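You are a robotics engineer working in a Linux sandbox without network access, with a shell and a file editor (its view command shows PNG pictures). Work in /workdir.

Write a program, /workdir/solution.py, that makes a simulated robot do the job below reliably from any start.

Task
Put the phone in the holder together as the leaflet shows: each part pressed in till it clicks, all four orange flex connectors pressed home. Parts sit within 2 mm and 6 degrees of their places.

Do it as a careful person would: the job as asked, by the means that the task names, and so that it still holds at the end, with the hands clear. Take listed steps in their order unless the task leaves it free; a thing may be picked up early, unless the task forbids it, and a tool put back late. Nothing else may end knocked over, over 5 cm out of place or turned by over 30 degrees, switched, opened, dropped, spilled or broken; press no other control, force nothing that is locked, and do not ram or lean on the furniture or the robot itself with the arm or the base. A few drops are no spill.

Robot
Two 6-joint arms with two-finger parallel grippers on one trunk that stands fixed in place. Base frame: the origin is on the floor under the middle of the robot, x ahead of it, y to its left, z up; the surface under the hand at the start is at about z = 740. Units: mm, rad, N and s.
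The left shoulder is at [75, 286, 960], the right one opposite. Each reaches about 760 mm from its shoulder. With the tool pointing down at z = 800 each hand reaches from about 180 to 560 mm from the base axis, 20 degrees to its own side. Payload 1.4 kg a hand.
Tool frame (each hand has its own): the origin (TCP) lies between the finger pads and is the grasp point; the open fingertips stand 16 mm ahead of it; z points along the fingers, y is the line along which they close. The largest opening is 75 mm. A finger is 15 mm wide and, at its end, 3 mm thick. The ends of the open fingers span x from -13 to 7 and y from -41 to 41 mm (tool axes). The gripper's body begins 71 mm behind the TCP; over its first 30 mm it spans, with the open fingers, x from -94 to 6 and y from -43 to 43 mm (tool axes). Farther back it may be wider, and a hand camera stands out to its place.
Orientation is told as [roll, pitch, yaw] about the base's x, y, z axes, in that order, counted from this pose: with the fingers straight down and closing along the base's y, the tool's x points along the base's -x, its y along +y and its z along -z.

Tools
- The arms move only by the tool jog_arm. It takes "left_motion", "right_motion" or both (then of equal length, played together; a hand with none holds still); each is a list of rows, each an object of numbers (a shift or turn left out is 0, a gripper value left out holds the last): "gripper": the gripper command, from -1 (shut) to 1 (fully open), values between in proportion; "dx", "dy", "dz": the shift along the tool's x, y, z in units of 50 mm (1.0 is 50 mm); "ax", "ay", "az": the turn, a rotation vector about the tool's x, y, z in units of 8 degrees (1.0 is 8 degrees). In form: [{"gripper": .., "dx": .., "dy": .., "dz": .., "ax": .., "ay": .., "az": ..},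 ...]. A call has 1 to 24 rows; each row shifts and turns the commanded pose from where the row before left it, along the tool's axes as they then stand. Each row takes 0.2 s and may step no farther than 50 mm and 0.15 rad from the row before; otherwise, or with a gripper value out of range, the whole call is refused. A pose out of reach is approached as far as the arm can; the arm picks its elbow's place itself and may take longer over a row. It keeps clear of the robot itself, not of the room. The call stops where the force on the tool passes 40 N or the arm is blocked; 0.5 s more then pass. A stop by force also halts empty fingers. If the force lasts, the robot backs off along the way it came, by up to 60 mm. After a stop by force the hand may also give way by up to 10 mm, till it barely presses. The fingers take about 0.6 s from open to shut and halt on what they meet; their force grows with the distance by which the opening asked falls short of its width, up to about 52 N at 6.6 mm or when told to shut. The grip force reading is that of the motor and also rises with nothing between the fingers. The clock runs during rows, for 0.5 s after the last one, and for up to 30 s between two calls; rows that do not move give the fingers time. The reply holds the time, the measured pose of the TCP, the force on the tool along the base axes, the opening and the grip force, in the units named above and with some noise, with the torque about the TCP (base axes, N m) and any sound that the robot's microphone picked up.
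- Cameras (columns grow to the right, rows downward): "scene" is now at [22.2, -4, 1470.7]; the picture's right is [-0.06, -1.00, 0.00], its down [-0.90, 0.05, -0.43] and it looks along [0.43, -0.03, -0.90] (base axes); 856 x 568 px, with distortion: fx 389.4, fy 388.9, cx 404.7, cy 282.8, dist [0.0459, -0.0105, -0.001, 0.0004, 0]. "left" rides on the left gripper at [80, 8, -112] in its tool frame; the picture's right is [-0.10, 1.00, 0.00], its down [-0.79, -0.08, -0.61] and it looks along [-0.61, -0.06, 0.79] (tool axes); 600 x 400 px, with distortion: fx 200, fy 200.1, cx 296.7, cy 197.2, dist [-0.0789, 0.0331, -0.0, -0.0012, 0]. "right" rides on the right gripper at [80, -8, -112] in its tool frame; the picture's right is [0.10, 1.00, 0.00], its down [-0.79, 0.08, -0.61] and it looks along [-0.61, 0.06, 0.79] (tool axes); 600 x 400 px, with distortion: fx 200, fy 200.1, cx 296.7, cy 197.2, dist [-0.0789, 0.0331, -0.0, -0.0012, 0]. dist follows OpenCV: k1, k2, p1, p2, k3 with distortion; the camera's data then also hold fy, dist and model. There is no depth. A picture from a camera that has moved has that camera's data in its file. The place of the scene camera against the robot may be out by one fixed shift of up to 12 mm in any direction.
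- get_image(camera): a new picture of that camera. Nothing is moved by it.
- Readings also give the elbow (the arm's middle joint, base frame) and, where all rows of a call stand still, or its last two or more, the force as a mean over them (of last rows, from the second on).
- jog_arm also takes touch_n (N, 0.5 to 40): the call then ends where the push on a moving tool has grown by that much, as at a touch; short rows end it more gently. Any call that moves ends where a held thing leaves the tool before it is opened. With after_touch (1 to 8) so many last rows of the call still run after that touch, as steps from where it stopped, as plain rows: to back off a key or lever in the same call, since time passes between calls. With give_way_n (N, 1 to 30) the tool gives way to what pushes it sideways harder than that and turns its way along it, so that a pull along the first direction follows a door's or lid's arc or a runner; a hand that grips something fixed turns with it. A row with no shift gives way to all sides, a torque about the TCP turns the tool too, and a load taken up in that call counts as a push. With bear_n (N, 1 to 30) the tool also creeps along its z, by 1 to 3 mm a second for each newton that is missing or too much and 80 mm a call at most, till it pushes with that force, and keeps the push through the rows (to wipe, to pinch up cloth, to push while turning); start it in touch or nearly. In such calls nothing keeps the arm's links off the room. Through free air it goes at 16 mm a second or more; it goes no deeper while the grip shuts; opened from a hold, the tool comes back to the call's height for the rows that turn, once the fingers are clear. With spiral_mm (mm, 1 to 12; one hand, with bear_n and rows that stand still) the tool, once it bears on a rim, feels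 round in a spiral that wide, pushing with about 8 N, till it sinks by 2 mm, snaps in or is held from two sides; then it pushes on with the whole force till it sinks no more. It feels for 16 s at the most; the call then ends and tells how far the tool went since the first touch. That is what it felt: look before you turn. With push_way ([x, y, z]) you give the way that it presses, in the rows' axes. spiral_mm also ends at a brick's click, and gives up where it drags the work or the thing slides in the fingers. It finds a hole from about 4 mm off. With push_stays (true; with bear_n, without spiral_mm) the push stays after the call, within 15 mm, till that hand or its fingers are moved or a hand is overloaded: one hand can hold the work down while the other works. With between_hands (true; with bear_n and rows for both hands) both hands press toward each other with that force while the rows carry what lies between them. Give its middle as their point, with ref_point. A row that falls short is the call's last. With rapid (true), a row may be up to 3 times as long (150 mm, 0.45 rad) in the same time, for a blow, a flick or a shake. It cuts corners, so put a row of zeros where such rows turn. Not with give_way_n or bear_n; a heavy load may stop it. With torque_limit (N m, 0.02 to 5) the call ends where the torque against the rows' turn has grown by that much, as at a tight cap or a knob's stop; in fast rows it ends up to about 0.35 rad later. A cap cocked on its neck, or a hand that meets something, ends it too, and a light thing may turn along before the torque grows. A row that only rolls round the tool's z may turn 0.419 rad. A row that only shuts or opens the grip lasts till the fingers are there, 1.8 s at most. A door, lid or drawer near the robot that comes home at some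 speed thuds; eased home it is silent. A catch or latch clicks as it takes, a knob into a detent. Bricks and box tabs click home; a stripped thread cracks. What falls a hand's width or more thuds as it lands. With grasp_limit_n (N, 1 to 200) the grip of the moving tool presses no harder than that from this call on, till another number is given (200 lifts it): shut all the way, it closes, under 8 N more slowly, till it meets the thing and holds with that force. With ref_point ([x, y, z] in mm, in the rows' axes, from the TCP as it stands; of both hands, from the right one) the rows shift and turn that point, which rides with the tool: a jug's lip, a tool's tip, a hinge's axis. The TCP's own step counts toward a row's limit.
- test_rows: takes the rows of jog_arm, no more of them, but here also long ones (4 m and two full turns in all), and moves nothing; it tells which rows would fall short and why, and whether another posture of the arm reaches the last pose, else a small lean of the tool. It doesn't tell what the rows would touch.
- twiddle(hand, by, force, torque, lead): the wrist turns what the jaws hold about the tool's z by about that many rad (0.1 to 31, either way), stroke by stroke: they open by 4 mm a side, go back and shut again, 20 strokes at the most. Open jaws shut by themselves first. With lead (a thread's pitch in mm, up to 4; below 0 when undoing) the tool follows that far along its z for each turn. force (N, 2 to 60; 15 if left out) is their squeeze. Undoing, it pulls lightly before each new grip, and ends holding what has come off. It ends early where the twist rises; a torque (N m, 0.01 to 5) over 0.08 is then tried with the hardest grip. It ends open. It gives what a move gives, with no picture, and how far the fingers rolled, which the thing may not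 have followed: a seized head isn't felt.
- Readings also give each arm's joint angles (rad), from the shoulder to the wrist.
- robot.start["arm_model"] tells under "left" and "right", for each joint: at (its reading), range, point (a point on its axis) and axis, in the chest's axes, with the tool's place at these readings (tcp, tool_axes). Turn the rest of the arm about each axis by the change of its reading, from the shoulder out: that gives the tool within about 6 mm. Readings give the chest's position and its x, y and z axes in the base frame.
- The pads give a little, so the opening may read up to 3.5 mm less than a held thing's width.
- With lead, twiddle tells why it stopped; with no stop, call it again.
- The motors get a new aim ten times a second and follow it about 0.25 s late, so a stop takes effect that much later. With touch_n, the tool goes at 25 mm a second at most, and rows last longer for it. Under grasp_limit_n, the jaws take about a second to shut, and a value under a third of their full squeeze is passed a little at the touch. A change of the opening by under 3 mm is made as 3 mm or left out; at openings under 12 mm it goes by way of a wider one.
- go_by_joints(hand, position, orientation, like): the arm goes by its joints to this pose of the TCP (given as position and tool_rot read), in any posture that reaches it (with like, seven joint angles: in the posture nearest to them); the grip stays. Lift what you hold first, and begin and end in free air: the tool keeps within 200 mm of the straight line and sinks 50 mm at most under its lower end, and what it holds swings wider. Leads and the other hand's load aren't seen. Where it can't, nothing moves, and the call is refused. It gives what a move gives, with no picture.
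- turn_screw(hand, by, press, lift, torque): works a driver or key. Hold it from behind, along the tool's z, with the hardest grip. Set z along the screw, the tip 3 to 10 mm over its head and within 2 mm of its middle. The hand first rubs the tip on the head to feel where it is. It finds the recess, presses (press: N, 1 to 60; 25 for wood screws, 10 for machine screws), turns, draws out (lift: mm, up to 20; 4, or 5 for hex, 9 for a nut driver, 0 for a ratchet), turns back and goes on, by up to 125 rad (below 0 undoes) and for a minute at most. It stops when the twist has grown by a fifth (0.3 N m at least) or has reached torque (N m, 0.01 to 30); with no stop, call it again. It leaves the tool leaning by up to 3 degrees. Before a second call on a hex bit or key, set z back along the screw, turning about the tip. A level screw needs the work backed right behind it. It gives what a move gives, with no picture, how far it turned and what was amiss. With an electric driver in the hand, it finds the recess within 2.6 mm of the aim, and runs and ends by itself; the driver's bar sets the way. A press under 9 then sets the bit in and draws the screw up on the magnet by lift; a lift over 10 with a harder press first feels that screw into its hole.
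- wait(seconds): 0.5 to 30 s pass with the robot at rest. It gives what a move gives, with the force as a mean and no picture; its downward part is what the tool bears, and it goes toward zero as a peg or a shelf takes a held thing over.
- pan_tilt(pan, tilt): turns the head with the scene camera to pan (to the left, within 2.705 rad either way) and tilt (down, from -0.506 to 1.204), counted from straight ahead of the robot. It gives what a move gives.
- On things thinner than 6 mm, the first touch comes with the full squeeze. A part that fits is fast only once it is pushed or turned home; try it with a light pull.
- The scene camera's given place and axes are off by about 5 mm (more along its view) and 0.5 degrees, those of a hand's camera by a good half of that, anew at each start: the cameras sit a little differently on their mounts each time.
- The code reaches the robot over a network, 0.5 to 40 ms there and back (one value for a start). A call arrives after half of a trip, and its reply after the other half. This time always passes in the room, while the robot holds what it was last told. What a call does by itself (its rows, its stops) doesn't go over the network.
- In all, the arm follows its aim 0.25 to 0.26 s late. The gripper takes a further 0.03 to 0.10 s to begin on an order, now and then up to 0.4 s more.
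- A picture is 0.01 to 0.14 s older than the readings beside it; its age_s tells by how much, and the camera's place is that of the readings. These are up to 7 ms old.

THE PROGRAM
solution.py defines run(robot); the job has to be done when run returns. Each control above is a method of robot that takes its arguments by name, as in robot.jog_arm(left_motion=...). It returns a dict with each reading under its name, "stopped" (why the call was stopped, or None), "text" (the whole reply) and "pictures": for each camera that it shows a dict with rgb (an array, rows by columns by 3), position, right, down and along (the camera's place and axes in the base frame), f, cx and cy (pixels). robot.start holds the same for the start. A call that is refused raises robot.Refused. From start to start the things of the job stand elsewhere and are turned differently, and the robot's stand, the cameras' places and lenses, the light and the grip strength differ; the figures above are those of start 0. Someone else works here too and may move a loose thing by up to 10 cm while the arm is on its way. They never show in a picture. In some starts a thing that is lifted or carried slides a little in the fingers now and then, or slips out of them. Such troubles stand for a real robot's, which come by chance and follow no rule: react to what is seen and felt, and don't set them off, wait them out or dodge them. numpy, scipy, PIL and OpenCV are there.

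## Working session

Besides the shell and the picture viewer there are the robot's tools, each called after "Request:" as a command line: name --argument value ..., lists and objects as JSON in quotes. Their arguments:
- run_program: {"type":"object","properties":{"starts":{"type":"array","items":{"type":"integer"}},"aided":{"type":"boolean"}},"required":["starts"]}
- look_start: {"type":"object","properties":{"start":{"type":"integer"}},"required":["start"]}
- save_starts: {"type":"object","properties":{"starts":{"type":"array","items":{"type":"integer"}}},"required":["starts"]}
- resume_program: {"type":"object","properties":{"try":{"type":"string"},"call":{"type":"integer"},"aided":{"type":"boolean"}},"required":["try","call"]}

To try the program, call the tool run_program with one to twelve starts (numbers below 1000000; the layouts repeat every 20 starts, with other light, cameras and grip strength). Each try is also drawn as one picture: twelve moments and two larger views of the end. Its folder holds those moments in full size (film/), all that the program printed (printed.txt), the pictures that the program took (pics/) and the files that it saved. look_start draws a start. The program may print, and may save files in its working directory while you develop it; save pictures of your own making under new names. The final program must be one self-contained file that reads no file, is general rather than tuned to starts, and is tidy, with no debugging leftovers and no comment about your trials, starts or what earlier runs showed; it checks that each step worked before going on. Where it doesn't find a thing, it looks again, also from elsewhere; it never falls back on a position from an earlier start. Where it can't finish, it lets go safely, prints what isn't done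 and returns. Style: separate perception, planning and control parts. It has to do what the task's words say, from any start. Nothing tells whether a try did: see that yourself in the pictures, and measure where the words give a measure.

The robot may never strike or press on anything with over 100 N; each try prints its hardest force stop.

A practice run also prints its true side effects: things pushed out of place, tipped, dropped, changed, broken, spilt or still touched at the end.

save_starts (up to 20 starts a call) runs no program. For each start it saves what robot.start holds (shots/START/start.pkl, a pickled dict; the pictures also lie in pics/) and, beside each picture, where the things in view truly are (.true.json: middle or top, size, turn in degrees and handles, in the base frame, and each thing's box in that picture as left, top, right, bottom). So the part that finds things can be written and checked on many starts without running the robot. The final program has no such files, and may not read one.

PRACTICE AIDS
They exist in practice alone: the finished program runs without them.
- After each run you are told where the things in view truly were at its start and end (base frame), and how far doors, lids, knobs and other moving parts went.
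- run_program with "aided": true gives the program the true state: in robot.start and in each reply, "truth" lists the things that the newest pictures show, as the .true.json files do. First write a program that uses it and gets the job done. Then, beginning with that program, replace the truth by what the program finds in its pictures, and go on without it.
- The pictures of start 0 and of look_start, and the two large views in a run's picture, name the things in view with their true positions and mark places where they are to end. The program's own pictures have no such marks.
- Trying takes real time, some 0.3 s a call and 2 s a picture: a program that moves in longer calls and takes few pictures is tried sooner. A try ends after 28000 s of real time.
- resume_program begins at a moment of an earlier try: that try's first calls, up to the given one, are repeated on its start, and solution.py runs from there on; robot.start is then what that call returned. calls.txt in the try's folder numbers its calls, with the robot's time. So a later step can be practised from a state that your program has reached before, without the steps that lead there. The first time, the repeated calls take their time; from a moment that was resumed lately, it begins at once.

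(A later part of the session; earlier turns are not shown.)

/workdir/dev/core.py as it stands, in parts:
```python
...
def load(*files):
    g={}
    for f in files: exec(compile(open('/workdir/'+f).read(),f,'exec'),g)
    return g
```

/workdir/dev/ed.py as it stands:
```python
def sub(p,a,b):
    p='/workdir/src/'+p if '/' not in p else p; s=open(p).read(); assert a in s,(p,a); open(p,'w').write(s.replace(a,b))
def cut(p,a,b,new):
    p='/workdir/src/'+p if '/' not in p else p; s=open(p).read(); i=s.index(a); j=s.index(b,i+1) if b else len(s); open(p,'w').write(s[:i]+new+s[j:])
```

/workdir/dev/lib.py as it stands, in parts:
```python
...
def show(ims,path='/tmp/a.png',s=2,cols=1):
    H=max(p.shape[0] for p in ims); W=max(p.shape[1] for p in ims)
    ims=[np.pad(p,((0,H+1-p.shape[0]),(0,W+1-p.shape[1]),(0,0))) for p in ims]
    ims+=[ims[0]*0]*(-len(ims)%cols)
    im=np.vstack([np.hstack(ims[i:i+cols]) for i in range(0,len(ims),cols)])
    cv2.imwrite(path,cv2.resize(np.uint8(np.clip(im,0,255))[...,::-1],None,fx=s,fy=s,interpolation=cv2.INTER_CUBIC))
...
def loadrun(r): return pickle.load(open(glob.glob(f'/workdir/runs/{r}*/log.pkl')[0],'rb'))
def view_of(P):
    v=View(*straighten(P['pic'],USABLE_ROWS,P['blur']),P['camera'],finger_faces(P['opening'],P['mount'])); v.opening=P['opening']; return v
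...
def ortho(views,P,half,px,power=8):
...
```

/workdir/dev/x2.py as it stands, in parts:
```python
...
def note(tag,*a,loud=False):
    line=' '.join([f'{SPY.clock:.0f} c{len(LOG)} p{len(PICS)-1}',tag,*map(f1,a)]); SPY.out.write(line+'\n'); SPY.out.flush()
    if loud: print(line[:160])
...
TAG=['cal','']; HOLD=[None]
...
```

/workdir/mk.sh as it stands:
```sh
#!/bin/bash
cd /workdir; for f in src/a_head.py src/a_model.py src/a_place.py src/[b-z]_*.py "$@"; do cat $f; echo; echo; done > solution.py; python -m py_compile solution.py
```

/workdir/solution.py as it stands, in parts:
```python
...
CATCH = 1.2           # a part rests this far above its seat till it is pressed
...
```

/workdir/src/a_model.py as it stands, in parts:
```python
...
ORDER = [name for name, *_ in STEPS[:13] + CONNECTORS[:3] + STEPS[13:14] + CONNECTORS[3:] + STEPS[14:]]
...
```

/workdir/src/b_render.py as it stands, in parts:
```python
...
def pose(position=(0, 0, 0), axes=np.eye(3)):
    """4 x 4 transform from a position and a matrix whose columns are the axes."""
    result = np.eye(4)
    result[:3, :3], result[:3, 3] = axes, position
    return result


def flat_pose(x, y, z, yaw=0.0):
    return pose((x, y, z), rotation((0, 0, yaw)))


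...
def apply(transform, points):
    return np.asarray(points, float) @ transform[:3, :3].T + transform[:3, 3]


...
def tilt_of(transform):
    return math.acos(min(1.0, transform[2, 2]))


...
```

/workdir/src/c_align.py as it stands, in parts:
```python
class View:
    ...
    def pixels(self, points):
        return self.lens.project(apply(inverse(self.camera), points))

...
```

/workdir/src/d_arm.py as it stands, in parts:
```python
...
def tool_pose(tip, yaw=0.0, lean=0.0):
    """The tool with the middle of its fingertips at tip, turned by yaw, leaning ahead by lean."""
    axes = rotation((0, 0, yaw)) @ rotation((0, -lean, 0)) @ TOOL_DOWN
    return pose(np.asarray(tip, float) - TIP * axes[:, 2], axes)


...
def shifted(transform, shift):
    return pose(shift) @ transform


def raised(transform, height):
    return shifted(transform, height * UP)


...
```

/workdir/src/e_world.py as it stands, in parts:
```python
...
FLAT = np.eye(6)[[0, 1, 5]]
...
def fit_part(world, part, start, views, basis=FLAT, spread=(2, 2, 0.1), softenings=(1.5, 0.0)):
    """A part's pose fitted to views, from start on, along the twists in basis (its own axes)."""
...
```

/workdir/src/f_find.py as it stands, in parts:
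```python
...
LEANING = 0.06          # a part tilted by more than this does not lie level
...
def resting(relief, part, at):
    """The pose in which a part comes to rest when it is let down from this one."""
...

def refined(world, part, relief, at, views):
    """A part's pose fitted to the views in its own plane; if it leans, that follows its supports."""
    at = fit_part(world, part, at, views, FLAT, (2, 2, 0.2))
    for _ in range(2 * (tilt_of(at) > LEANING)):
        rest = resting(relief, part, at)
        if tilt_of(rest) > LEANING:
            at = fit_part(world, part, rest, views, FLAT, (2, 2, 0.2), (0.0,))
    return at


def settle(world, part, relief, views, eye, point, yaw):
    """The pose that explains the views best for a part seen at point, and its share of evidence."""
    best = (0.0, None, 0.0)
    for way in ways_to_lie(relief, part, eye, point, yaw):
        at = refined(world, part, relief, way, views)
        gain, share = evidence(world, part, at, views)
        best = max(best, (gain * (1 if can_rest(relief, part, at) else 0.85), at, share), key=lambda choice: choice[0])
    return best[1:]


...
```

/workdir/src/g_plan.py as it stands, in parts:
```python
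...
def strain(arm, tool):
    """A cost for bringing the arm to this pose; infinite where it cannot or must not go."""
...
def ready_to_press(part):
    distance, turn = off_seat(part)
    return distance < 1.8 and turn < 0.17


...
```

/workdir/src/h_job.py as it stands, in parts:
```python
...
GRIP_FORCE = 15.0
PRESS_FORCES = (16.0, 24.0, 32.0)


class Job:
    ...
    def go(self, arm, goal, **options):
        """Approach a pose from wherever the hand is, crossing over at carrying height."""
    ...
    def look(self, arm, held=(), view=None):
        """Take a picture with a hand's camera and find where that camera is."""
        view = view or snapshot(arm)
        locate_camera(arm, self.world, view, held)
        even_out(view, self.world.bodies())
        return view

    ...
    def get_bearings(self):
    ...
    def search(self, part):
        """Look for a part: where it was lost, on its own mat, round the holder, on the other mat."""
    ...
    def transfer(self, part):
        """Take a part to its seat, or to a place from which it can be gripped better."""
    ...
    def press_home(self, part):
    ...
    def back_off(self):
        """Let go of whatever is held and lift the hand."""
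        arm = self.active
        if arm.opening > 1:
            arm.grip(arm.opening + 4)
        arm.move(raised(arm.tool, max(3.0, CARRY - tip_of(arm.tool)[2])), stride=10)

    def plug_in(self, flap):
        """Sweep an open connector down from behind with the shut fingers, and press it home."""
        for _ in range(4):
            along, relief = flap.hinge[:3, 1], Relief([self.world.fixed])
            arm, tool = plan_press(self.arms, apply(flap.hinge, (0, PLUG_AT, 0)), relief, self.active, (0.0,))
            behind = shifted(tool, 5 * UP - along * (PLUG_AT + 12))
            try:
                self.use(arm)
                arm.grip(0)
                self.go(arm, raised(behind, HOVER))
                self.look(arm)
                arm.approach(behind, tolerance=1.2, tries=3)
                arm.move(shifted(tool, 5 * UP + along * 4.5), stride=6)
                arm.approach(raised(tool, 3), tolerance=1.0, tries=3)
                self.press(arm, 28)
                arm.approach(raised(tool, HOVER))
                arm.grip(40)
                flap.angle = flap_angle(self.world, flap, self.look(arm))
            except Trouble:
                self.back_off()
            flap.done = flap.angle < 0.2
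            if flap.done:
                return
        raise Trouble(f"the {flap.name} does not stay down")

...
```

```bash
cd /workdir && cat dev/x2.py dev/p3.py dev/lib.py dev/ed.py; cat src/c_align.py
```

```text
import pickle, time
LOG=[]; PICS=[]; EV=[]
LAYOUTS=[(376,0),(526,100),(376,100),(476,-50),(426,100),(376,150),(426,50),(376,-50),(476,0),(476,100),(476,50)]
def f1(a,n=1):
    if isinstance(a,(np.ndarray,float,np.floating)): return str(np.round(np.asarray(a,float),n).tolist()).replace(', ',' ').replace('.0 ',' ').replace('-0 ','0 ').replace('.0]',']')
    return str(a)
class Spy:
    def __init__(s,r):
        s.r=r; s.start=r.start; s.Refused=r.Refused; s.truth={t['name']:t for t in r.start.get('truth',[])}; s.clock=0; s.fresh=set(); s.origin=(0,0); s.out=open('notes.txt','w')
    def __getattr__(s,n):
        def call(**kw):
            out=getattr(s.r,n)(**kw)
            if n=='get_image':
                s.pic=out['pictures'][kw['camera']]; s.fresh={t['name'] for t in out.get('truth') or []}
                for t in out.get('truth') or []: s.truth[t['name']]=t
                if kw['camera']=='scene' and s.truth: s.origin=max(LAYOUTS,key=lambda o:sum(np.hypot(t['centre'][0]-o[0]-p[0],t['centre'][1]-o[1]-p[1])<4 for t in s.truth.values() for p in POSTS.values()))
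            s.clock=out.get('clock',s.clock)
            LOG.append((n,kw,{k:v for k,v in out.items() if k not in('pictures','text')}))
            if n!='get_image':
                extra=[l for l in out['text'].split('\n') if not l.startswith(('clock','left_','right_','chest','head','truth','left joints','right joints','heard','stops so far'))]
                if extra: note('>>',' | '.join(extra)[:200],loud=True)
                if out.get('heard') and 'snap' not in str(out['heard']): note('HEARD',out['heard'],loud=True)
            return out
        return call
def note(tag,*a,loud=False):
    line=' '.join([f'{SPY.clock:.0f} c{len(LOG)} p{len(PICS)-1}',tag,*map(f1,a)]); SPY.out.write(line+'\n'); SPY.out.flush()
    if loud: print(line[:160])
def tr(name,at=None):
    if name not in SPY.fresh: return 'T?'
    t=SPY.truth[name]; c=np.array(t['centre'],float)-(*SPY.origin,740)
    if at is None: return f"T {c[0]:.0f} {c[1]:.0f} {c[2]:.0f} y{t.get('yaw',-90)+90} t{t.get('tilt')} {t.get('now','')}"
    p=JOB.world.parts[name]; e=c-apply(at,(0,0,p.size[2]/2))
    return f"T{f1(e)} y{57.3*wrapped(math.radians(t['yaw']+90)-yaw_of(at),2*math.pi/p.turns)*(p.turns<5):.0f} t{t['tilt']}/{57.3*tilt_of(at):.0f}"
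def wrap(owner,name):
    def deco(f):
        old=getattr(owner,name) if owner else globals()[name]
        new=lambda *a,**k: f(old,*a,**k)
        setattr(owner,name,new) if owner else globals().__setitem__(name,new)
    return deco
@wrap(Job,'look')
def _(old,job,arm,held=(),view=None):
    v=old(job,arm,held,view); W=job.world
    PICS.append(dict(call=len(LOG),side=arm.side,pic=SPY.pic,camera=v.camera,mount=arm.mount,opening=v.opening,blur=arm.blur,joints=arm.joints,surprise=v.surprise,parts={n:p.pose for n,p in W.parts.items()},flaps={n:c.angle for n,c in W.connectors.items()},truth={n:SPY.truth[n] for n in SPY.fresh},tag=TAG[:],hold=HOLD[0] if len(held) else None))
    if len(held): note('held',v.surprise*LEVER,tr(TAG[1],arm.tool@HOLD[0]))
    elif np.abs(v.surprise*LEVER).max()>4 and TAG[0]!='cal': note('surprise',v.surprise*LEVER)
    return v
TAG=['cal','']; HOLD=[None]
@wrap(Job,'calibrate')
def _(old,job,arm):
    h=old(job,arm); note('touch',arm.side,h,arm.force,twist_between(arm.given_mount,arm.mount)*LEVER,arm.blur)
@wrap(Job,'search')
def _(old,job,part):
    TAG[:]='search',part.name; was={n for n,p in job.world.parts.items() if p.pose is not None}; again=part.surveyed
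    old(job,part); note('search',part.name,[n[:5] for n,p in job.world.parts.items() if p.pose is not None and n not in was],part.pose[:3,3],tr(part.name,part.pose),loud=again)
@wrap(None,'confirm')
def _(old,world,part,view):
    before=part.pose; old(world,part,view)
    if part.pose is None: note('GONE',part.name,tr(part.name,before),loud=True)
    else: note('hover',part.name[:8],part.pose[:3,3],twist_between(before,part.pose)[[0,1,2,5]]*(1,1,1,57),f'{evidence(world,part,part.pose,[view])[1]:.2f}',tr(part.name,part.pose))
@wrap(Job,'transfer')
def _(old,job,part):
    TAG[:]='hover',part.name; old(job,part)
@wrap(Job,'pick_up')
def _(old,job,arm,part,grasp):
    n=len(LOG); h=HOLD[0]=old(job,arm,part,grasp); R=grasp.hold
    note('grip',arm.side[0],(h-R)[:3,3],arm.opening,grasp.width,'lean',float(np.arcsin(R[0,2])),'yaw',57*yaw_of(arm.tool@pose(axes=TOOL_DOWN)),'n',len(LOG)-n); TAG[0]='held'; return h
@wrap(Job,'observe')
def _(old,job,arm,part,expected):
    TAG[0]='put'; old(job,arm,part,expected); ref=part.seat if np.linalg.norm((expected-part.seat)[:2,3])<10 else expected
    d=lambda at:np.r_[(at-ref)[:2,3],57.3*wrapped(yaw_of(at)-yaw_of(ref),2*math.pi/part.turns)]
    PICS[-1]['expected']=expected
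    if part.pose is None: note('NOT THERE',part.name,d(expected),tr(part.name,ref),loud=True)
    else: note('put',part.name[:8],d(expected),d(part.pose),f'{evidence(job.world,part,part.pose,part.views)[1]:.2f}',tr(part.name,ref),loud=ref is not expected and not ready_to_press(part))
@wrap(Job,'press')
def _(old,job,arm,limit):
    n=len(LOG); z=tip_of(arm.tool); r=old(job,arm,limit); note('press',TAG[1][:8],r,arm.force,z,tip_of(arm.tool)-z,'n',len(LOG)-n,loud=not r and limit>30); return r
@wrap(Job,'plug_in')
def _(old,job,flap):
    TAG[:]='flap',flap.name; old(job,flap)
@wrap(None,'flap_angle')
def _(old,world,flap,view):
    a=old(world,flap,view); note('flap',flap.name[:8],float(a),tr(flap.name),loud=a>0.1); return a
@wrap(Job,'back_off')
def _(old,job):
    import sys
    if sys.exc_info()[1]: note('TROUBLE',sys.exc_info()[1],loud=True)
    old(job)
_init=Job.__init__
def init(job,robot):
    global JOB; JOB=job; _init(job,robot)
Job.__init__=init
_run=run
def run(robot):
    global SPY; SPY=Spy(robot); t=time.time()
    try:
        _run(SPY)
        SPY.get_image(camera='scene'); W=JOB.world; bad=[]
            if n in SPY.fresh and p.done: note('final',n[:8],tr(n,p.seat))
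        print('done',sum(p.done for p in W.parts.values()),sum(c.done for c in W.connectors.values()),'clock',round(SPY.clock),'calls',len(LOG),'pics',len(PICS),'real',round(time.time()-t),'cpu',round(time.process_time()))
    finally:
        LOG.append(('origin',{},{'origin':SPY.origin})); pickle.dump((LOG,PICS),open('log.pkl','wb'))
from lib import *
import lib
lib.DEBUG=len(sys.argv)==2
for r in sys.argv[1:]:
    LOG,PICS=loadrun(r); O=origin_of(LOG); W=World(); T={}
    for P in PICS[:23]: T.update({n:t for n,t in P['truth'].items() if n in W.parts})
    S=[P for P in PICS if P.get('tag')=='survey']; t0=time.time()
    for pair,sd in ((S[:2],1),(S[2:],-1)):
        V=[view_of(P) for P in pair]
        for v in V: track(v,W.bodies(),np.diag((1/LEVER)**2),(1,)); even_out(v,W.bodies())
        find_parts(W,[p for p in W.parts.values() if p.post[1,3]*sd>0],V,(-165,115,*sorted((110*sd,345*sd))))
    out=[]; V=None
        if p.pose is None: out.append(f'{n[:5]}:NONE'); continue
        if n not in T: out.append(f'{n[:5]}:?{evidence(W,p,p.pose,p.views)[1]:.2f}'); continue
        t=T[n]; c=apply(p.pose,(0,0,p.size[2]/2)); e=c-np.r_[O,740]*(-1)*(-1)*0-(np.array(t['centre'])-np.r_[O,740])
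        ey=57.3*wrapped(yaw_of(p.pose)-math.radians(t['yaw']+90),2*math.pi/p.turns)*(p.turns<5); et=57.3*tilt_of(p.pose)-t['tilt']
        bad=np.abs(e).max()>1.3 or abs(ey)>3 or abs(et)>2 or t['tilt']>2
        out.append(f'{n[:5]}:{evidence(W,p,p.pose,p.views)[1]:.2f}'+(f" e{rnd(e)} y{ey:.0f} t{57.3*tilt_of(p.pose):.0f}/{t['tilt']}" if bad else ''))
    print(r,rnd(time.time()-t0),' '.join(out),flush=True)
import sys,pickle,time,glob,json,os
sys.path.insert(0,'/workdir/dev')
SRC=['a_head','a_model','a_place','b_render','c_align','d_arm']
for _f in SRC+sorted(os.path.basename(p)[:-3] for p in glob.glob('/workdir/src/[e-z]_*.py')):
    exec(compile(open(f'/workdir/src/{_f}.py').read(),f'/workdir/src/{_f}.py','exec'))
np.set_printoptions(linewidth=200,suppress=True)
def show(ims,path='/tmp/a.png',s=2,cols=1):
    H=max(p.shape[0] for p in ims); W=max(p.shape[1] for p in ims)
    ims=[np.pad(p,((0,H+1-p.shape[0]),(0,W+1-p.shape[1]),(0,0))) for p in ims]
    ims+=[ims[0]*0]*(-len(ims)%cols)
    im=np.vstack([np.hstack(ims[i:i+cols]) for i in range(0,len(ims),cols)])
    cv2.imwrite(path,cv2.resize(np.uint8(np.clip(im,0,255))[...,::-1],None,fx=s,fy=s,interpolation=cv2.INTER_CUBIC))
def rnd(x,n=1):
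    if isinstance(x,(list,tuple,np.ndarray)): return [rnd(a,n) for a in x]
    return x if isinstance(x,str) else (round(float(x),n) if round(float(x),n)%1 else int(round(float(x))))
def loadrun(r): return pickle.load(open(glob.glob(f'/workdir/runs/{r}*/log.pkl')[0],'rb'))
def view_of(P):
    v=View(*straighten(P['pic'],USABLE_ROWS,P['blur']),P['camera'],finger_faces(P['opening'],P['mount'])); v.opening=P['opening']; return v
def world_of(P):
    W=World()
    for n,a in P.get('flaps',{}).items(): W.connectors[n].angle=a
    for n,p in P['parts'].items(): W.parts[n].pose=p
    return W
def ortho(views,P,half,px,power=8):
    xs=np.arange(half[0],-half[0],-px); ys=np.arange(half[1],-half[1],-px); X,Y=np.meshgrid(xs,ys,indexing='ij')
    pts=apply(P,np.dstack([X,Y,0*X])); acc=0;Wt=1e-30
    for v in views:
        d=v.camera[:3,3]-P[:3,3]; dist=np.linalg.norm(d)
        if (inverse(v.camera)@P)[2,3]<20: continue
        uv=np.float32(v.pixels(pts)); ok=cv2.remap(v.clear_of_fingers(1),uv[...,0],uv[...,1],cv2.INTER_LINEAR)>0.99
        w=ok*(100/dist*(d[2]/dist)**1.5)**power; acc=acc+w[...,None]*cv2.remap(v.image,uv[...,0],uv[...,1],cv2.INTER_CUBIC); Wt=Wt+w
    return acc/Wt[...,None]
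def tick(im,half,px,step=5,gamma=1):
    im=np.uint8(255*(np.clip(im,0,255)/255)**gamma).copy(); h,w=im.shape[:2]
    for k in range(-int(half[0]),int(half[0])+1):
        v=int(round((half[0]-k)/px)); cv2.line(im,(0,v),(10 if k%step==0 else 4,v),(255,0,0) if k==0 else (255,255,0) if k%10==0 else (0,0,0))
    for k in range(-int(half[1]),int(half[1])+1):
        u=int(round((half[1]-k)/px)); cv2.line(im,(u,0),(u,10 if k%step==0 else 4),(255,0,0) if k==0 else (255,255,0) if k%10==0 else (0,0,0))
    return im
def tpose(t,O):
    return flat_pose(t['centre'][0]-O[0],t['centre'][1]-O[1],t['foot_top_z'][0]-740+('cover' in t['name']),math.radians(t['yaw']+90))
def origin_of(LOG,r=None):
    if LOG[-1][0]=='origin': return LOG[-1][2]['origin']
    return [(376,0),(526,100),(376,0),(376,100),(476,-50),(426,100),(376,150),(426,50),(376,100),(376,-50),(476,0),(476,100),(376,100),(476,50),(426,100),(476,50),(476,0),(426,50),(476,-50),(476,0)][int(r.split('start')[1])%20]
def sub(p,a,b):
    p='/workdir/src/'+p if '/' not in p else p; s=open(p).read(); assert a in s,(p,a); open(p,'w').write(s.replace(a,b))
def cut(p,a,b,new):
    p='/workdir/src/'+p if '/' not in p else p; s=open(p).read(); i=s.index(a); j=s.index(b,i+1) if b else len(s); open(p,'w').write(s[:i]+new+s[j:])
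class View:
    """A straightened picture with its camera's pose in the workplace frame."""

    def __init__(self, lens, image, valid, camera, fingers=()):
        self.lens, self.image, self.valid, self.camera, self.fingers = lens, image, valid, camera, fingers
        self.whole = (0, 0, *lens.size)

    def reduced(self, factor):
        lens = self.lens.reduced(factor)
        rows, columns = lens.size[1] * factor, lens.size[0] * factor
        image, valid = (cv2.resize(layer[:rows, :columns], lens.size, interpolation=cv2.INTER_AREA)
                        for layer in (self.image, self.valid))
        return View(lens, image, np.float32(valid > 0.99), self.camera, self.fingers)

    def pixels(self, points):
        return self.lens.project(apply(inverse(self.camera), points))

    def on_plane(self, pixels, plane):
        """Where the rays through pixels meet the xy plane of the pose plane."""
        rays = self.lens.rays(pixels) @ self.camera[:3, :3].T
        normal, eye = plane[:3, 2], self.camera[:3, 3]
        slope = rays @ normal
        reach = (plane[:3, 3] - eye) @ normal / np.where(np.abs(slope) < 0.05, -0.05, slope)
        return eye + rays * np.clip(reach, 20.0, 1500.0)[..., None]

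    def window(self, points, margin):
        return self.lens.window(apply(inverse(self.camera), points), margin)

    def clear_of_fingers(self, margin):
        """Mask of the valid pixels that lie at least margin pixels off the fingers."""
        clear = np.ones(self.valid.shape, np.uint8)
        for _, points in self.fingers:
            cv2.fillConvexPoly(clear, cv2.convexHull(np.int32(self.lens.project(points) * 16)), 0, cv2.LINE_8, 4)
        return self.valid * cv2.erode(clear, np.ones((2 * margin + 1,) * 2, np.uint8))

    def over(self, x0, x1, y0, y1):
        """Mask of the pixels that look at this rectangle of the table."""
        width, height = self.lens.size
        spots = self.on_plane(np.dstack(np.meshgrid(np.arange(width), np.arange(height))), pose())
        x, y, z = np.moveaxis(spots, -1, 0)
        return np.float32((x > x0) & (x < x1) & (y > y0) & (y < y1) & (np.abs(z) < 1))

    def seen(self, window, soften=0.0):
        return tones(smooth(crop(self.image, window), soften) if soften else crop(self.image, window))

    def drawn(self, window, bodies, marked=(), soften=0.0):
        """What a window should show, and the marked bodies' share of each of its pixels."""
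        drawing = draw(self.lens, self.camera, window, bodies, marked, self.fingers)
        drawing = smooth(drawing, math.hypot(self.lens.blur, soften))
        return tones(drawing[..., :3]), drawing[..., 3] / 255


def camera_pull(view, bodies, usable, soften, span, cell):
    """Normal equations for the twist of the camera that makes the drawing match the picture."""
    drawn = view.drawn(view.whole, bodies, soften=soften)[0]
    residual, contrast, weight = compare(view.seen(view.whole, soften), drawn, usable, span)
    across = cv2.Scharr(drawn, -1, 1, 0, scale=1 / 32)
    down = cv2.Scharr(drawn, -1, 0, 1, scale=1 / 32)
    channels = np.ones((1, 3), np.float32)
    rows, columns = usable.shape[0] // cell, usable.shape[1] // cell

    def pooled(a, b, factor):
        product = (cv2.transform(a * b, channels) * factor)[:rows * cell, :columns * cell]
        return cv2.resize(product, (columns, rows), interpolation=cv2.INTER_AREA).ravel()

    once = weight * contrast * (cell * cell * PIXEL_TRUST)
    twice = once * contrast
    uu, uv, vv = pooled(across, across, twice), pooled(across, down, twice), pooled(down, down, twice)
    ru, rv = pooled(across, residual, once), pooled(down, residual, once)
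    cells = np.flatnonzero(uu + vv > 1e-4)
    pixels = np.c_[cells % columns, cells // columns] * cell + (cell - 1) / 2
    arms = view.on_plane(pixels, pose((0, 0, POST))) - view.camera[:3, 3]
    axes = view.camera[:3, :3]
    local = arms @ axes
    flows = []
    for k in (0, 1):
        shift = (axes[:, k] - np.outer(local[:, k] / local[:, 2], axes[:, 2])) * view.lens.f / local[:, 2:]
        flows.append(np.c_[shift, np.cross(arms, shift)])
    ju, jv = flows
    mixed = (ju.T * uv[cells]) @ jv
    matrix = (ju.T * uu[cells]) @ ju + mixed + mixed.T + (jv.T * vv[cells]) @ jv
    return matrix, ju.T @ ru[cells] + jv.T @ rv[cells]


def track(view, bodies, doubt, factors):
    """Move the view's camera till the bodies are drawn where the picture shows them.

    doubt is the covariance of the camera's pose beforehand, factors the reductions of the
    picture to work through.  Returns the information matrix that the picture gives.
    """
    start, stiffness = view.camera, np.linalg.inv(doubt)
    for factor in factors:
        small = view.reduced(factor)
        usable = small.clear_of_fingers(2 if factor == 1 else 1) * small.over(*WORKPLACE)
        for _ in range(4 if factor == 1 else 6):
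            matrix, force = camera_pull(small, bodies, usable, 0.9 * (factor > 1), 4, max(4 // factor, 1))
            step = np.linalg.solve(matrix + stiffness, force - stiffness @ twist_between(start, small.camera))
            view.camera = small.camera = nudged(small.camera, step)
            if np.linalg.norm(step * LEVER) < 0.12 * factor ** 1.5:
                break
    return matrix


def fit(residuals, start, steps, spread, rounds=5, centre=None):
    """Gauss-Newton fit of a few numbers to pictures.

    residuals(values) lists, for each picture, (seen, drawn, usable, span).  The values are
    expected within spread of centre.  Returns the values and their covariance.
    """
    values, steps = np.array(start, float), np.asarray(steps, float)
    centre = values.copy() if centre is None else centre
    stiffness = np.diag(np.asarray(spread, float) ** -2.0)
    for _ in range(rounds):
        matrix, force = stiffness.copy(), stiffness @ (centre - values)
        shifted = [[residuals(values + sign * step) for sign in (1, -1)] for step in np.diag(steps)]
        for k, (seen, drawn, usable, span) in enumerate(residuals(values)):
            residual, contrast, weight = compare(seen, drawn, usable, span)
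            root = np.sqrt(weight * PIXEL_TRUST)[..., None]
            slopes = np.array([((plus[k][1] - minus[k][1]) * (root * contrast[..., None])).ravel()
                               for plus, minus in shifted]) / (2 * steps[:, None])
            matrix += slopes @ slopes.T
            force += slopes @ (residual * root).ravel()
        change = np.linalg.solve(matrix, force)
        values += change / max(1.0, np.abs(change / steps).max() / 5)
        if np.abs(change / steps).max() < 0.1:
            break
    return values, np.linalg.inv(matrix)
```

```bash
cd /workdir && python - <<'E'
import sys; sys.path.insert(0,'dev')
from ed import *
sub('h_job.py','flap.done = flap.angle < 0.2','flap.done = flap.angle < 0.4')
sub('h_job.py','PRESS_FORCES = (16.0, 24.0, 32.0)\n','')
cut('f_find.py','def refined(','def settle(','''def refined(world, part, relief, at, views):
    """A part's pose fitted to the views in its own plane; if it leans, that follows its supports."""
    at = fit_part(world, part, at, views, FLAT, (2, 2, 0.2))
    if tilt_of(at) > LEANING and part.size[:2].min() > 12:
        return fit_part(world, part, at, views, np.eye(6), (2, 2, 1.5, 0.12, 0.12, 0.2))
    for _ in range(2 * (tilt_of(at) > LEANING)):
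        rest = resting(relief, part, at)
        if tilt_of(rest) > LEANING:
            at = fit_part(world, part, rest, views, FLAT, (2, 2, 0.2), (0.0,))
    return at


''')
E
cat > dev/x3.py <<'E'
_assemble=Job.assemble
def assemble(job):
    job.get_bearings()
    if SPY.origin!=(376,0):
        job.get_bearings=lambda:None
        return _assemble(job)
    W=job.world; m=W.parts['vibration motor']; job.search(m); arm=job.arms[1]
    for yaw in (0,1.2,-1.2):
        tool=tool_pose((0,0,20),yaw,-0.6); cam=tool@arm.mount; ray=cam[:3,:3]@(0,-0.7,1)
        tool=shifted(tool,np.r_[m.pose[:2,3]-(cam[:3,3]-ray*(cam[2,3]-13)/ray[2])[:2],0])
        if strain(arm,tool)<9:
            TAG[:]='close',m.name; job.go(arm,tool,opening=75); job.look(arm); note('close',yaw,loud=True)
    old=seat_targets
    def st(part,at):
        if part.turns==1: return old(part,at)
        k=math.pi/2 if part.turns>2 else math.pi
        return [(raised(part.seat,CATCH)@flat_pose(0,0,0,k),0.0)]
    globals()['seat_targets']=st
    for n in ORDER[:13]:
        p=W.parts[n]; fails=0
        for _ in range(8):
            try:
                if p.pose is None: job.search(p)
                elif ready_to_press(p):
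                    job.press_home(p); fails+=not p.done
                else: job.transfer(p)
            except Trouble: job.back_off()
            if p.done or fails>1: break
        note('RESULT',n,p.done,SPY.truth[n]['yaw']+90,loud=True); p.done=True
Job.assemble=assemble
E
./mk.sh dev/x2.py dev/x3.py && cd dev && timeout 900 python p3.py 015_start44 015_start67 015_start88 015_start131 015_start219 | cut -c1-600
```

```text
015_start44 7.2 light:0.90 selfi:0.72 earpi:0.88 logic:0.90 tin s:0.96 coppe:0.98 e[0, 0.1, 0.6] y-0 t29/30 wide-:0.57 main :0.87 port :0.80 e[0.2, -0.1, 0.3] y-1 t31/31 brass:0.97 vibra:0.90 earph:0.95 louds:0.86 pouch:0.82 speak:0.94 camer:0.87
015_start67 5.1 light:0.92 selfi:0.72 earpi:0.86 logic:0.88 tin s:0.97 coppe:0.98 wide-:0.61 e[-0.1, 0, -0.1] y4 t0/0 main :0.93 port :0.65 e[0.3, -0.6, 0.3] y-0 t25/25 brass:0.82 vibra:0.87 earph:0.93 louds:0.83 pouch:0.78 speak:0.94 camer:0.92
015_start88 6.4 light:0.95 selfi:0.75 earpi:0.92 logic:0.90 tin s:0.97 coppe:0.98 wide-:0.64 main :0.87 port :0.82 brass:0.97 vibra:0.90 earph:0.94 louds:0.66 e[-0.2, -0.2, -0.5] y-2 t42/40 pouch:0.86 speak:0.95 camer:0.93
015_start131 9.4 light:0.95 selfi:0.77 earpi:0.78 e[1.6, 0.8, -3.5] y5 t0/38 logic:0.88 tin s:0.99 coppe:0.90 wide-:0.66 main :0.88 port :0.83 brass:0.97 vibra:0.90 earph:0.96 louds:0.86 e[-0.5, 0.5, 0.1] y1 t5/0 pouch:0.85 speak:0.96 camer:0.89
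015_start219 6.4 light:0.95 selfi:0.74 earpi:0.86 logic:0.88 tin s:0.97 coppe:0.85 e[-0.7, 1.2, 2.3] y-1 t22/23 wide-:0.69 main :0.87 port :0.81 brass:0.95 vibra:0.92 earph:0.96 louds:0.90 pouch:0.88 speak:0.95 camer:0.89
```

Request:
run_program --starts '[120,103]' --aided true

```text
start 120: the program ran to its end; ended at 594 s after 341 calls; force stops 0; side effects: none; picture: runs/017_start120/film.png
truly, at the start (base frame, mm): earpiece middle [257.0, 204.0, 745.0], turned -101.0 degrees; light sensor middle [261.0, 275.0, 752.0], turned -85.0 degrees; logic board middle [421.0, 174.0, 751.0], turned -96.0 degrees; copper shield middle [356.0, 181.0, 744.0], turned -82.0 degrees; tin shield middle [291.0, 254.0, 744.0], turned -88.0 degrees; main camera middle [327.0, 268.0, 745.0], turned -74.0 degrees; wide-angle camera middle [364.0, 225.0, 752.0], turned -95.0 degrees; port board middle [264.0, -165.0, 752.0], turned -79.0 degrees; brass shield middle [316.0, -283.0, 744.0], turned -73.0 degrees; vibration motor middle [264.0, -287.0, 752.0], turned -90.0 degrees; loudspeaker middle [355.0, -206.0, 745.0], turned -116.0 degrees; earphone jack middle [279.0, -236.0, 745.0], turned -69.0 degrees; pouch battery middle [418.0, -183.0, 752.0], turned -87.0 degrees; camera cover middle [423.0, 274.0, 750.0], turned -91.0 degrees; speaker cover middle [418.0, -287.0, 750.0], turned -94.0 degrees; display connector middle [381.0, 28.0, 765.0], turned to 120.0 degrees (shut 0.0, open 125.0)
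truly, at the end (base frame, mm): selfie camera middle [376.0, 76.0, 759.0], turned -1.0 degrees; earpiece middle [396.0, 76.0, 759.0], turned -90.0 degrees; light sensor middle [357.0, 76.0, 759.0], turned 90.0 degrees; logic board middle [376.0, 52.0, 758.0], turned -91.0 degrees; copper shield middle [376.0, 58.0, 760.0], turned 90.0 degrees; tin shield middle [397.0, 58.0, 760.0], turned 89.0 degrees; main camera middle [356.0, 62.0, 760.0], turned 0.0 degrees; wide-angle camera middle [354.0, 43.0, 760.0], turned -1.0 degrees; port board middle [376.0, -66.0, 759.0], turned -92.0 degrees; brass shield middle [376.0, -65.0, 760.0], turned 91.0 degrees; loudspeaker middle [351.0, -64.0, 759.0], turned -90.0 degrees; pouch battery middle [418.0, -183.0, 752.0], turned -87.0 degrees; camera cover middle [423.0, 274.0, 750.0], turned -91.0 degrees; speaker cover middle [418.0, -287.0, 750.0], turned -94.0 degrees; round cell middle [258.0, -530.0, 752.0], turned -90.0 degrees; round cell middle [307.0, -530.0, 752.0], turned 90.0 degrees
truly, parts that move: display connector turns from 0 (shut) to 125 (open) degrees: 120 at the start, 120 to 120 on the way, 120 at the end; fingerprint connector turns from 0 (shut) to 125 (open) degrees: 120 at the start, 120 to 120 on the way, 120 at the end; pouch battery connector turns from 0 (shut) to 125 (open) degrees: 95 at the start, 95 to 95 on the way, 95 at the end; port connector turns from 0 (shut) to 125 (open) degrees: 120 at the start, 120 to 120 on the way, 120 at the end
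56 c39 p13 close 0
60 c41 p14 close 1.2
68 c44 p15 close -1.2
139 c76 p21 RESULT light sensor True 180.0
173 c96 p24 RESULT selfie camera True 89.0
209 c121 p27 press earpiece False [-2.1 -4.4 29.3] [21.6 75.4 22.7] [-2 5.1 -8] n 9
212 c124 p28 put earpiece [1.6 0.5 2.6] [2.4 0.7 2.8] 0.79 T[2.9 1.2 1.6] y2 t1/0
241 c144 p31 RESULT earpiece True 0.0
276 c165 p34 RESULT logic board True 0.0
319 c186 p37 RESULT tin shield True 179.0
356 c204 p40 RESULT copper shield True 180.0
386 c222 p43 RESULT wide-angle camera True 89.0
417 c241 p46 RESULT main camera True 90.0
447 c258 p49 RESULT port board True 1.0
490 c281 p52 RESULT brass shield True 181.0
526 c301 p55 RESULT vibration motor True 89.0
558 c319 p58 RESULT earphone jack True 180.0
590 c338 p61 RESULT loudspeaker True 0.0
done 13 0 clock 594 calls 341 pics 62 real 821 cpu 37

start 103: the program ran to its end; ended at 734 s after 446 calls; force stops 0; side effects: none; picture: runs/017_start103/film.png
truly, at the start (base frame, mm): selfie camera middle [261.0, 255.0, 752.0], turned -82.0 degrees; earpiece middle [259.0, 287.0, 745.0], turned -76.0 degrees; light sensor middle [261.0, 375.0, 752.0], turned -85.0 degrees; logic board middle [417.0, 270.0, 751.0], turned -99.0 degrees; copper shield middle [308.0, 276.0, 744.0], turned -71.0 degrees; tin shield middle [311.0, 376.0, 744.0], turned -83.0 degrees; main camera middle [447.0, 322.0, 745.0], turned -83.0 degrees; wide-angle camera middle [364.0, 325.0, 752.0], turned -95.0 degrees; port board middle [270.0, -64.0, 752.0], turned -84.0 degrees; brass shield middle [310.0, -93.0, 744.0], turned -119.0 degrees; vibration motor middle [264.0, -187.0, 752.0], turned -90.0 degrees; loudspeaker middle [356.0, -104.0, 745.0], turned -92.0 degrees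; earphone jack middle [266.0, -114.0, 745.0], turned -79.0 degrees; pouch battery middle [418.0, -83.0, 752.0], turned -87.0 degrees; camera cover middle [420.0, 375.0, 750.0], turned -84.0 degrees; speaker cover middle [331.0, -188.0, 744.0], turned -95.0 degrees
truly, at the end (base frame, mm): logic board middle [376.0, 152.0, 758.0], turned -90.0 degrees; main camera middle [355.0, 162.0, 760.0], turned -90.0 degrees; wide-angle camera middle [354.0, 143.0, 760.0], turned -90.0 degrees; pouch battery middle [376.0, 91.0, 759.0], turned -90.0 degrees; camera cover middle [376.0, 156.0, 761.0], turned -90.0 degrees; speaker cover middle [376.0, 35.0, 761.0], turned -91.0 degrees; round cell middle [258.0, -430.0, 752.0], turned -90.0 degrees; round cell middle [307.0, -430.0, 752.0], turned 90.0 degrees; round cell middle [357.0, -430.0, 752.0], turned -90.0 degrees; round cell middle [258.0, -530.0, 752.0], turned 90.0 degrees; round cell middle [307.0, -530.0, 752.0], turned -90.0 degrees; contact plate middle [438.0, -425.0, 752.0], turned -90.0 degrees; round cell middle [357.0, -530.0, 752.0], turned 90.0 degrees; contact plate middle [438.0, -480.0, 752.0], turned -90.0 degrees; phone frame middle [376.0, 100.0, 757.0], turned -90.0 degrees; contact plate middle [438.0, -535.0, 752.0], turned -90.0 degrees
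truly, parts that move: display connector turns from 0 (shut) to 125 (open) degrees: 120 at the start, 120 to 120 on the way, 120 at the end; fingerprint connector turns from 0 (shut) to 125 (open) degrees: 120 at the start, 120 to 125 on the way, 125 at the end; pouch battery connector turns from 0 (shut) to 125 (open) degrees: 95 at the start, 95 to 95 on the way, 95 at the end; port connector turns from 0 (shut) to 125 (open) degrees: 120 at the start, 120 to 120 on the way, 120 at the end
117 c75 p20 GONE earpiece T[34.7 45.6 0.5] y35 t0/0
126 c81 p23 search earpiece ['earpi'] [-81.6 233.4 3] T[-0.4 -0.4 0.5] y0 t0/0
551 c329 p61 flap display  0.2 T?
done 16 4 clock 734 calls 446 pics 77 real 1035 cpu 41
```

View /workdir/runs/017_start103/film.png

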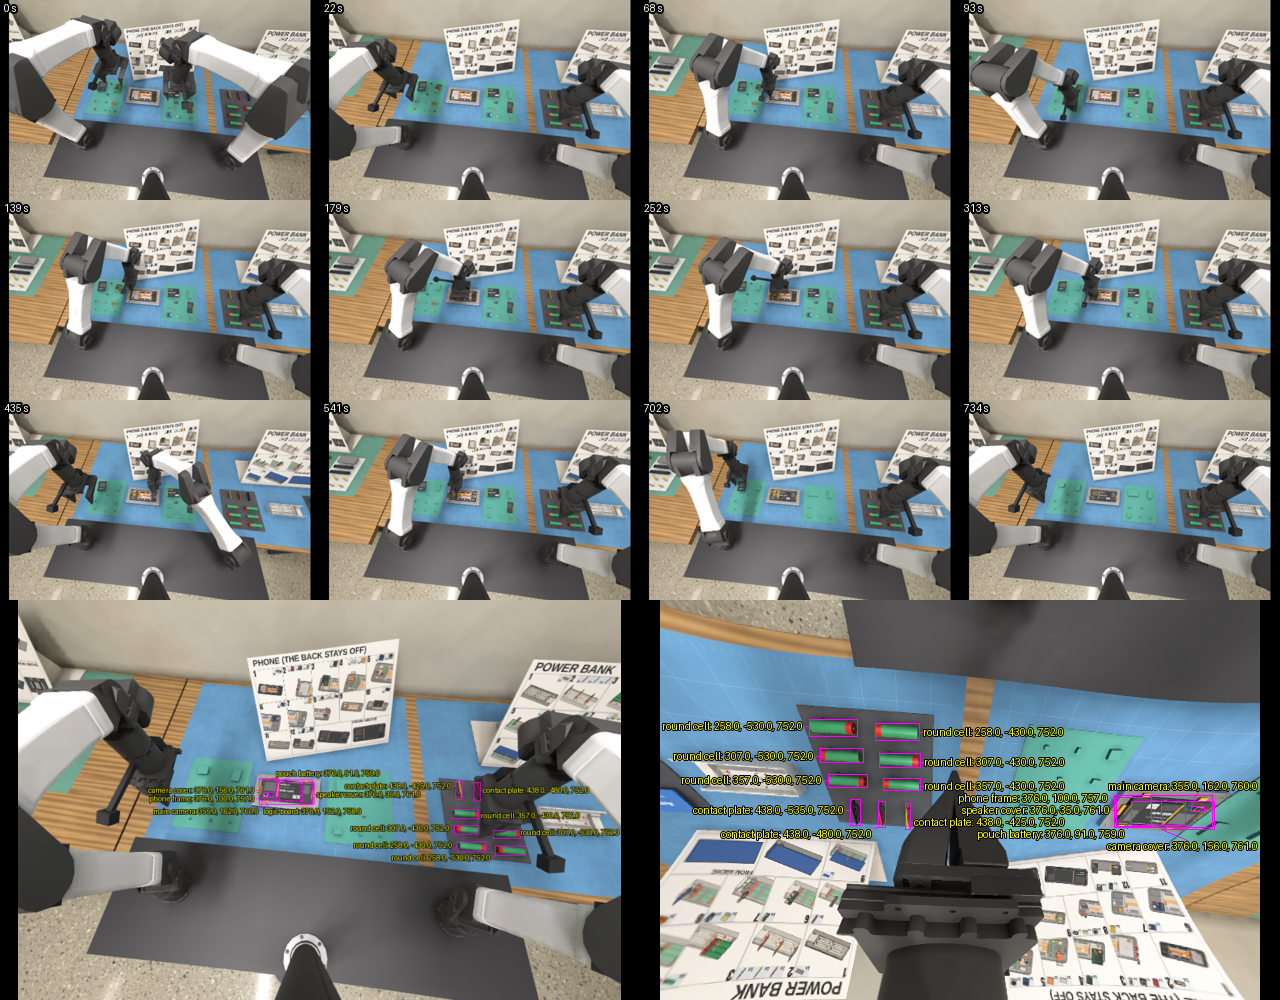

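```bash
cd /workdir && cut -c1-140 runs/017_start103/notes.txt | grep -v " held " | tail -52; cd dev; cat s1.py; python - <<'E'
from lib import *
LOG,PICS=loadrun('017_start120')
ims=[]
for k in (13,14,15):
    P=PICS[k]; v=view_of(P); at=P['parts']['vibration motor']
    pic=P['pic']; c=v.pixels(apply(at,(0,0,2)))
    ims.append(ortho([v],raised(at,3),(11,11),0.08))
show(ims,s=1,cols=3)
E
```

```text
339 c205 p44 search port board ['port ', 'brass', 'vibra', 'earph', 'louds', 'pouch', 'speak'] [-105.6 -163.7 9.9] T[-0.4 -0.3 0.3] y1 t0/0
347 c207 p45 hover port boa [-105.5 -164.1 9.9] [0 -0.3 0 0.2] 0.65 T[-0.5 0.1 0.3] y1 t0/0
352 c210 p45 grip r [-0.8 0 -0.6] 25.3 26.0 lean 0.0 yaw 94.6 n 3
367 c219 p47 put port boa [-0.3 0 0] [0.3 0.1 -0.3] 0.82 T[1 -0.1 1.3] y-1 t0/0
378 c227 p47 press port boa True [-1.7 -0.2 17.7] [0.7 -65.5 23] [0.6 -2.7 -5.6] n 5
386 c230 p48 hover brass sh [-66.2 -193.2 3] [-0.2 -0.3 0 0] 0.94 T[0.2 0.2 0] y-0 t0/0
392 c234 p48 grip r [0.3 0 0.1] 8.0 9.0 lean 0.0 yaw -28.7 n 4
410 c245 p50 put brass sh [0.6 -0.1 0] [-1.2 0.1 -3.3] 0.91 T[-1.3 -0.3 1.9] y-4 t0/0
416 c249 p50 press brass sh True [2.3 2.6 10.4] [-1 -65.5 24.1] [0.3 -0.9 -4.5] n 2
421 c251 p51 hover vibratio [-111.7 -286.8 9.9] [0.2 0.1 0 0] 0.83 T[-0.3 -0.2 0.6] y0 t0/0
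425 c254 p51 grip r [-0.5 0 -0.2] 8.7 9.8 lean 0.0 yaw -0.3 n 3
438 c262 p53 put vibratio [-0.2 -0.2 0] [0.6 -0.1 0] 0.87 T[-0.4 0.3 1.6] y0 t0/0
447 c268 p53 press vibratio True [4.9 3.6 10.9] [28.1 -58.8 23.8] [-0.7 -0.9 -5.6] n 3
455 c271 p54 hover earphone [-109.4 -214 3] [0 -0.4 0 -1.4] 0.91 T[-0.6 0 0] y1 t0/0
460 c274 p54 grip r [0.1 0 -0.3] 5.6 6.0 lean 0.0 yaw 99.1 n 3
475 c283 p56 put earphone [-0.2 0.2 0] [-0.2 -0.3 1.4] 0.93 T[-0.6 0.2 1.1] y0 t0/0
481 c288 p56 press earphone True [-1.3 -1.9 10.8] [22.3 -72 25.1] [-0.4 -1.4 -5.2] n 3
488 c291 p57 hover loudspea [-20 -203.8 3] [0.1 0.1 0 -0] 0.85 T[0 -0.2 0.2] y-0 t0/0
492 c294 p57 grip r [-0.3 0 0.2] 22.3 23.0 lean 0.0 yaw -1.9 n 3
513 c306 p59 put loudspea [-0.9 -0.9 0] [-0.1 -0.6 0.3] 0.82 T[-0.5 -0.4 1.3] y0 t0/0
524 c313 p59 press loudspea True [-3.1 -3.7 12.8] [-23.7 -65.8 23.6] [-0.2 0.3 -4.5] n 3
548 c326 p60 press display  False [1 1.9 26.3] [5.1 38.6 22.2] [-3.1 1.2 -4.9] n 6
551 c329 p61 flap display  0.2 T?
568 c341 p62 press fingerpr False [0.5 1.6 26.2] [-9.2 37.8 23] [-2.4 1.1 -4.9] n 5
571 c344 p63 flap fingerpr 0.0 T?
588 c357 p64 press port con False [-0.1 2.8 27.1] [-0.3 -56.5 23.7] [-2.3 0.9 -6.5] n 7
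591 c360 p65 flap port con 0.0 T?
598 c363 p66 hover pouch ba [41.9 -182.8 9.9] [0 0.4 0 -0] 0.90 T[0.1 -0.2 -0.4] y0 t0/0
603 c366 p66 grip l [1.2 0 -0.3] 57.5 58.0 lean -0.3 yaw -86.6 n 3
621 c376 p68 put pouch ba [0.4 0.1 0] [-0.5 0.1 -0.1] 0.79 T[-1 -0.5 1.6] y0 t0/0
634 c383 p68 press pouch ba True [0.4 -1.9 19.4] [0.7 -9.4 25.3] [0 2.5 -4.8] n 4
653 c397 p69 press battery  False [0.3 1.7 27.8] [22.2 38.2 23.1] [-4.1 1.2 -6.1] n 7
656 c400 p70 flap battery  0.0 T?
663 c403 p71 hover speaker  [-44 -288.5 3] [0.1 0.2 0 0.2] 0.94 T[-1 0.5 0.5] y-0 t0/0
668 c406 p71 grip r [-0.5 0 0] 33.7 34.0 lean 0.0 yaw -4.9 n 3
683 c415 p73 put speaker  [-0.4 -0.4 0] [0.7 0.3 -0.1] 0.91 T[0 1 0.5] y-1 t0/0
695 c423 p73 press speaker  True [3.7 1.7 18.8] [1.4 -65.8 26.7] [-0.9 -0.7 -7.2] n 5
702 c426 p74 hover camera c [43.8 274.8 9.9] [0.1 -0.1 0 0.2] 0.96 T[0.2 0.2 -0.4] y-0 t0/0
707 c429 p74 grip l [-0.6 0 0.4] 51.2 52.0 lean 0.0 yaw 6.5 n 3
721 c437 p76 put camera c [0 -0.3 0] [-0.6 0 0.3] 0.81 T[-1 -0.7 0.5] y0 t0/0
731 c443 p76 press camera c True [0.6 0.1 21.8] [0.5 56.8 26.5] [-1 0.7 -6] n 4
734 c446 p76 final light se T[0 100.2 0.6] y0 t0/0
734 c446 p76 final selfie c T[0 100.2 0.5] y1 t0/0
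734 c446 p76 final earpiece T[-0.1 100.2 0.6] y0 t0/0
734 c446 p76 final logic bo T[0 100.6 -0.1] y0 t0/0
734 c446 p76 final tin shie T[-0.3 100.5 0.9] y-1 t0/0
734 c446 p76 final copper s T[-0.1 100.7 0.9] y-1 t0/0
734 c446 p76 final wide-ang T[0 100.2 -0.1] y-0 t0/0
734 c446 p76 final main cam T[-0.3 100.9 -0.2] y-0 t0/0
734 c446 p76 final pouch ba T[0 99.5 -0.4] y0 t0/0
734 c446 p76 final speaker  T[0 100 -0.5] y-1 t0/0
734 c446 p76 final camera c T[0 99.3 -0.5] y0 t0/0
from lib import *
# s1.py RUN "idx" half cols [x = no drawing]: crops round the fingertips
LOG,PICS=loadrun(sys.argv[1]); ims=[]
idx=eval('np.r_['+sys.argv[2]+']'); h=int(sys.argv[3]) if len(sys.argv)>3 else 28; cols=int(sys.argv[4]) if len(sys.argv)>4 else 6
both=len(sys.argv)<=5; s=1400/cols/(2*h)
for i in idx:
    P=PICS[i]; v=view_of(P); W=world_of(P); c=int(v.lens.project(apply(inverse(P['mount']),(0,0,16)))[0]); win=(c-h,min(160,224-h)-h,c+h,min(160,224-h)+h)
    a=np.clip(crop(v.image,win),0,255); a=255*(a/np.percentile(a,99.5)).clip(0,1)**0.8
    if both: a=np.vstack([a,smooth(draw(v.lens,v.camera,win,W.bodies(),overlay=v.fingers)[...,:3],v.lens.blur)])
    a=np.uint8(cv2.resize(a,None,fx=s,fy=s,interpolation=cv2.INTER_CUBIC).clip(0,255)); cv2.putText(a,str(i),(3,14),0,0.5,(255,255,0)); ims.append(a)
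show(ims,s=1,cols=cols)
```

View /tmp/a.png

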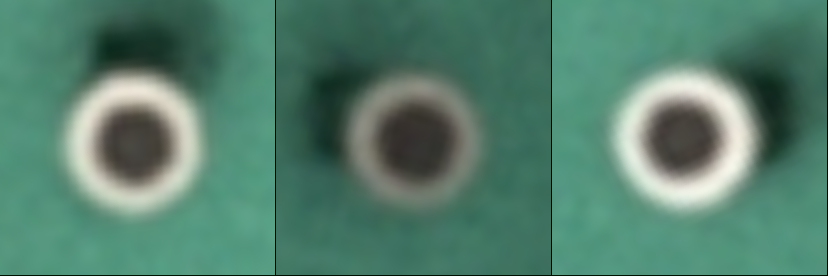

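```bash
cd /workdir/dev; python - <<'E'
from lib import *
for r in sorted(glob.glob('/workdir/runs/0*/log.pkl')):
    try: L=pickle.load(open(r,'rb')); LOG,PICS=L[:2]
    except Exception as e: continue
    out=[];last=None
    for i,(n,kw,o) in enumerate(LOG):
        for t in o.get('truth') or []:
            if t['name']=='vibration motor':
                cur=(t['yaw']+90,t['tilt'],round(t['centre'][2]-740))
                if cur!=last: out.append(f'c{i+1}:{cur[0]:.0f},t{cur[1]},z{cur[2]}')
                last=cur
    if len(out)>1: print(r.split('/')[-2],' '.join(out))
E
python s1.py 017_start103 "61,63,65,70" 30 4
```

```text
Traceback (most recent call last):
  File "<stdin>", line 7, in <module>
AttributeError: 'str' object has no attribute 'get'
```

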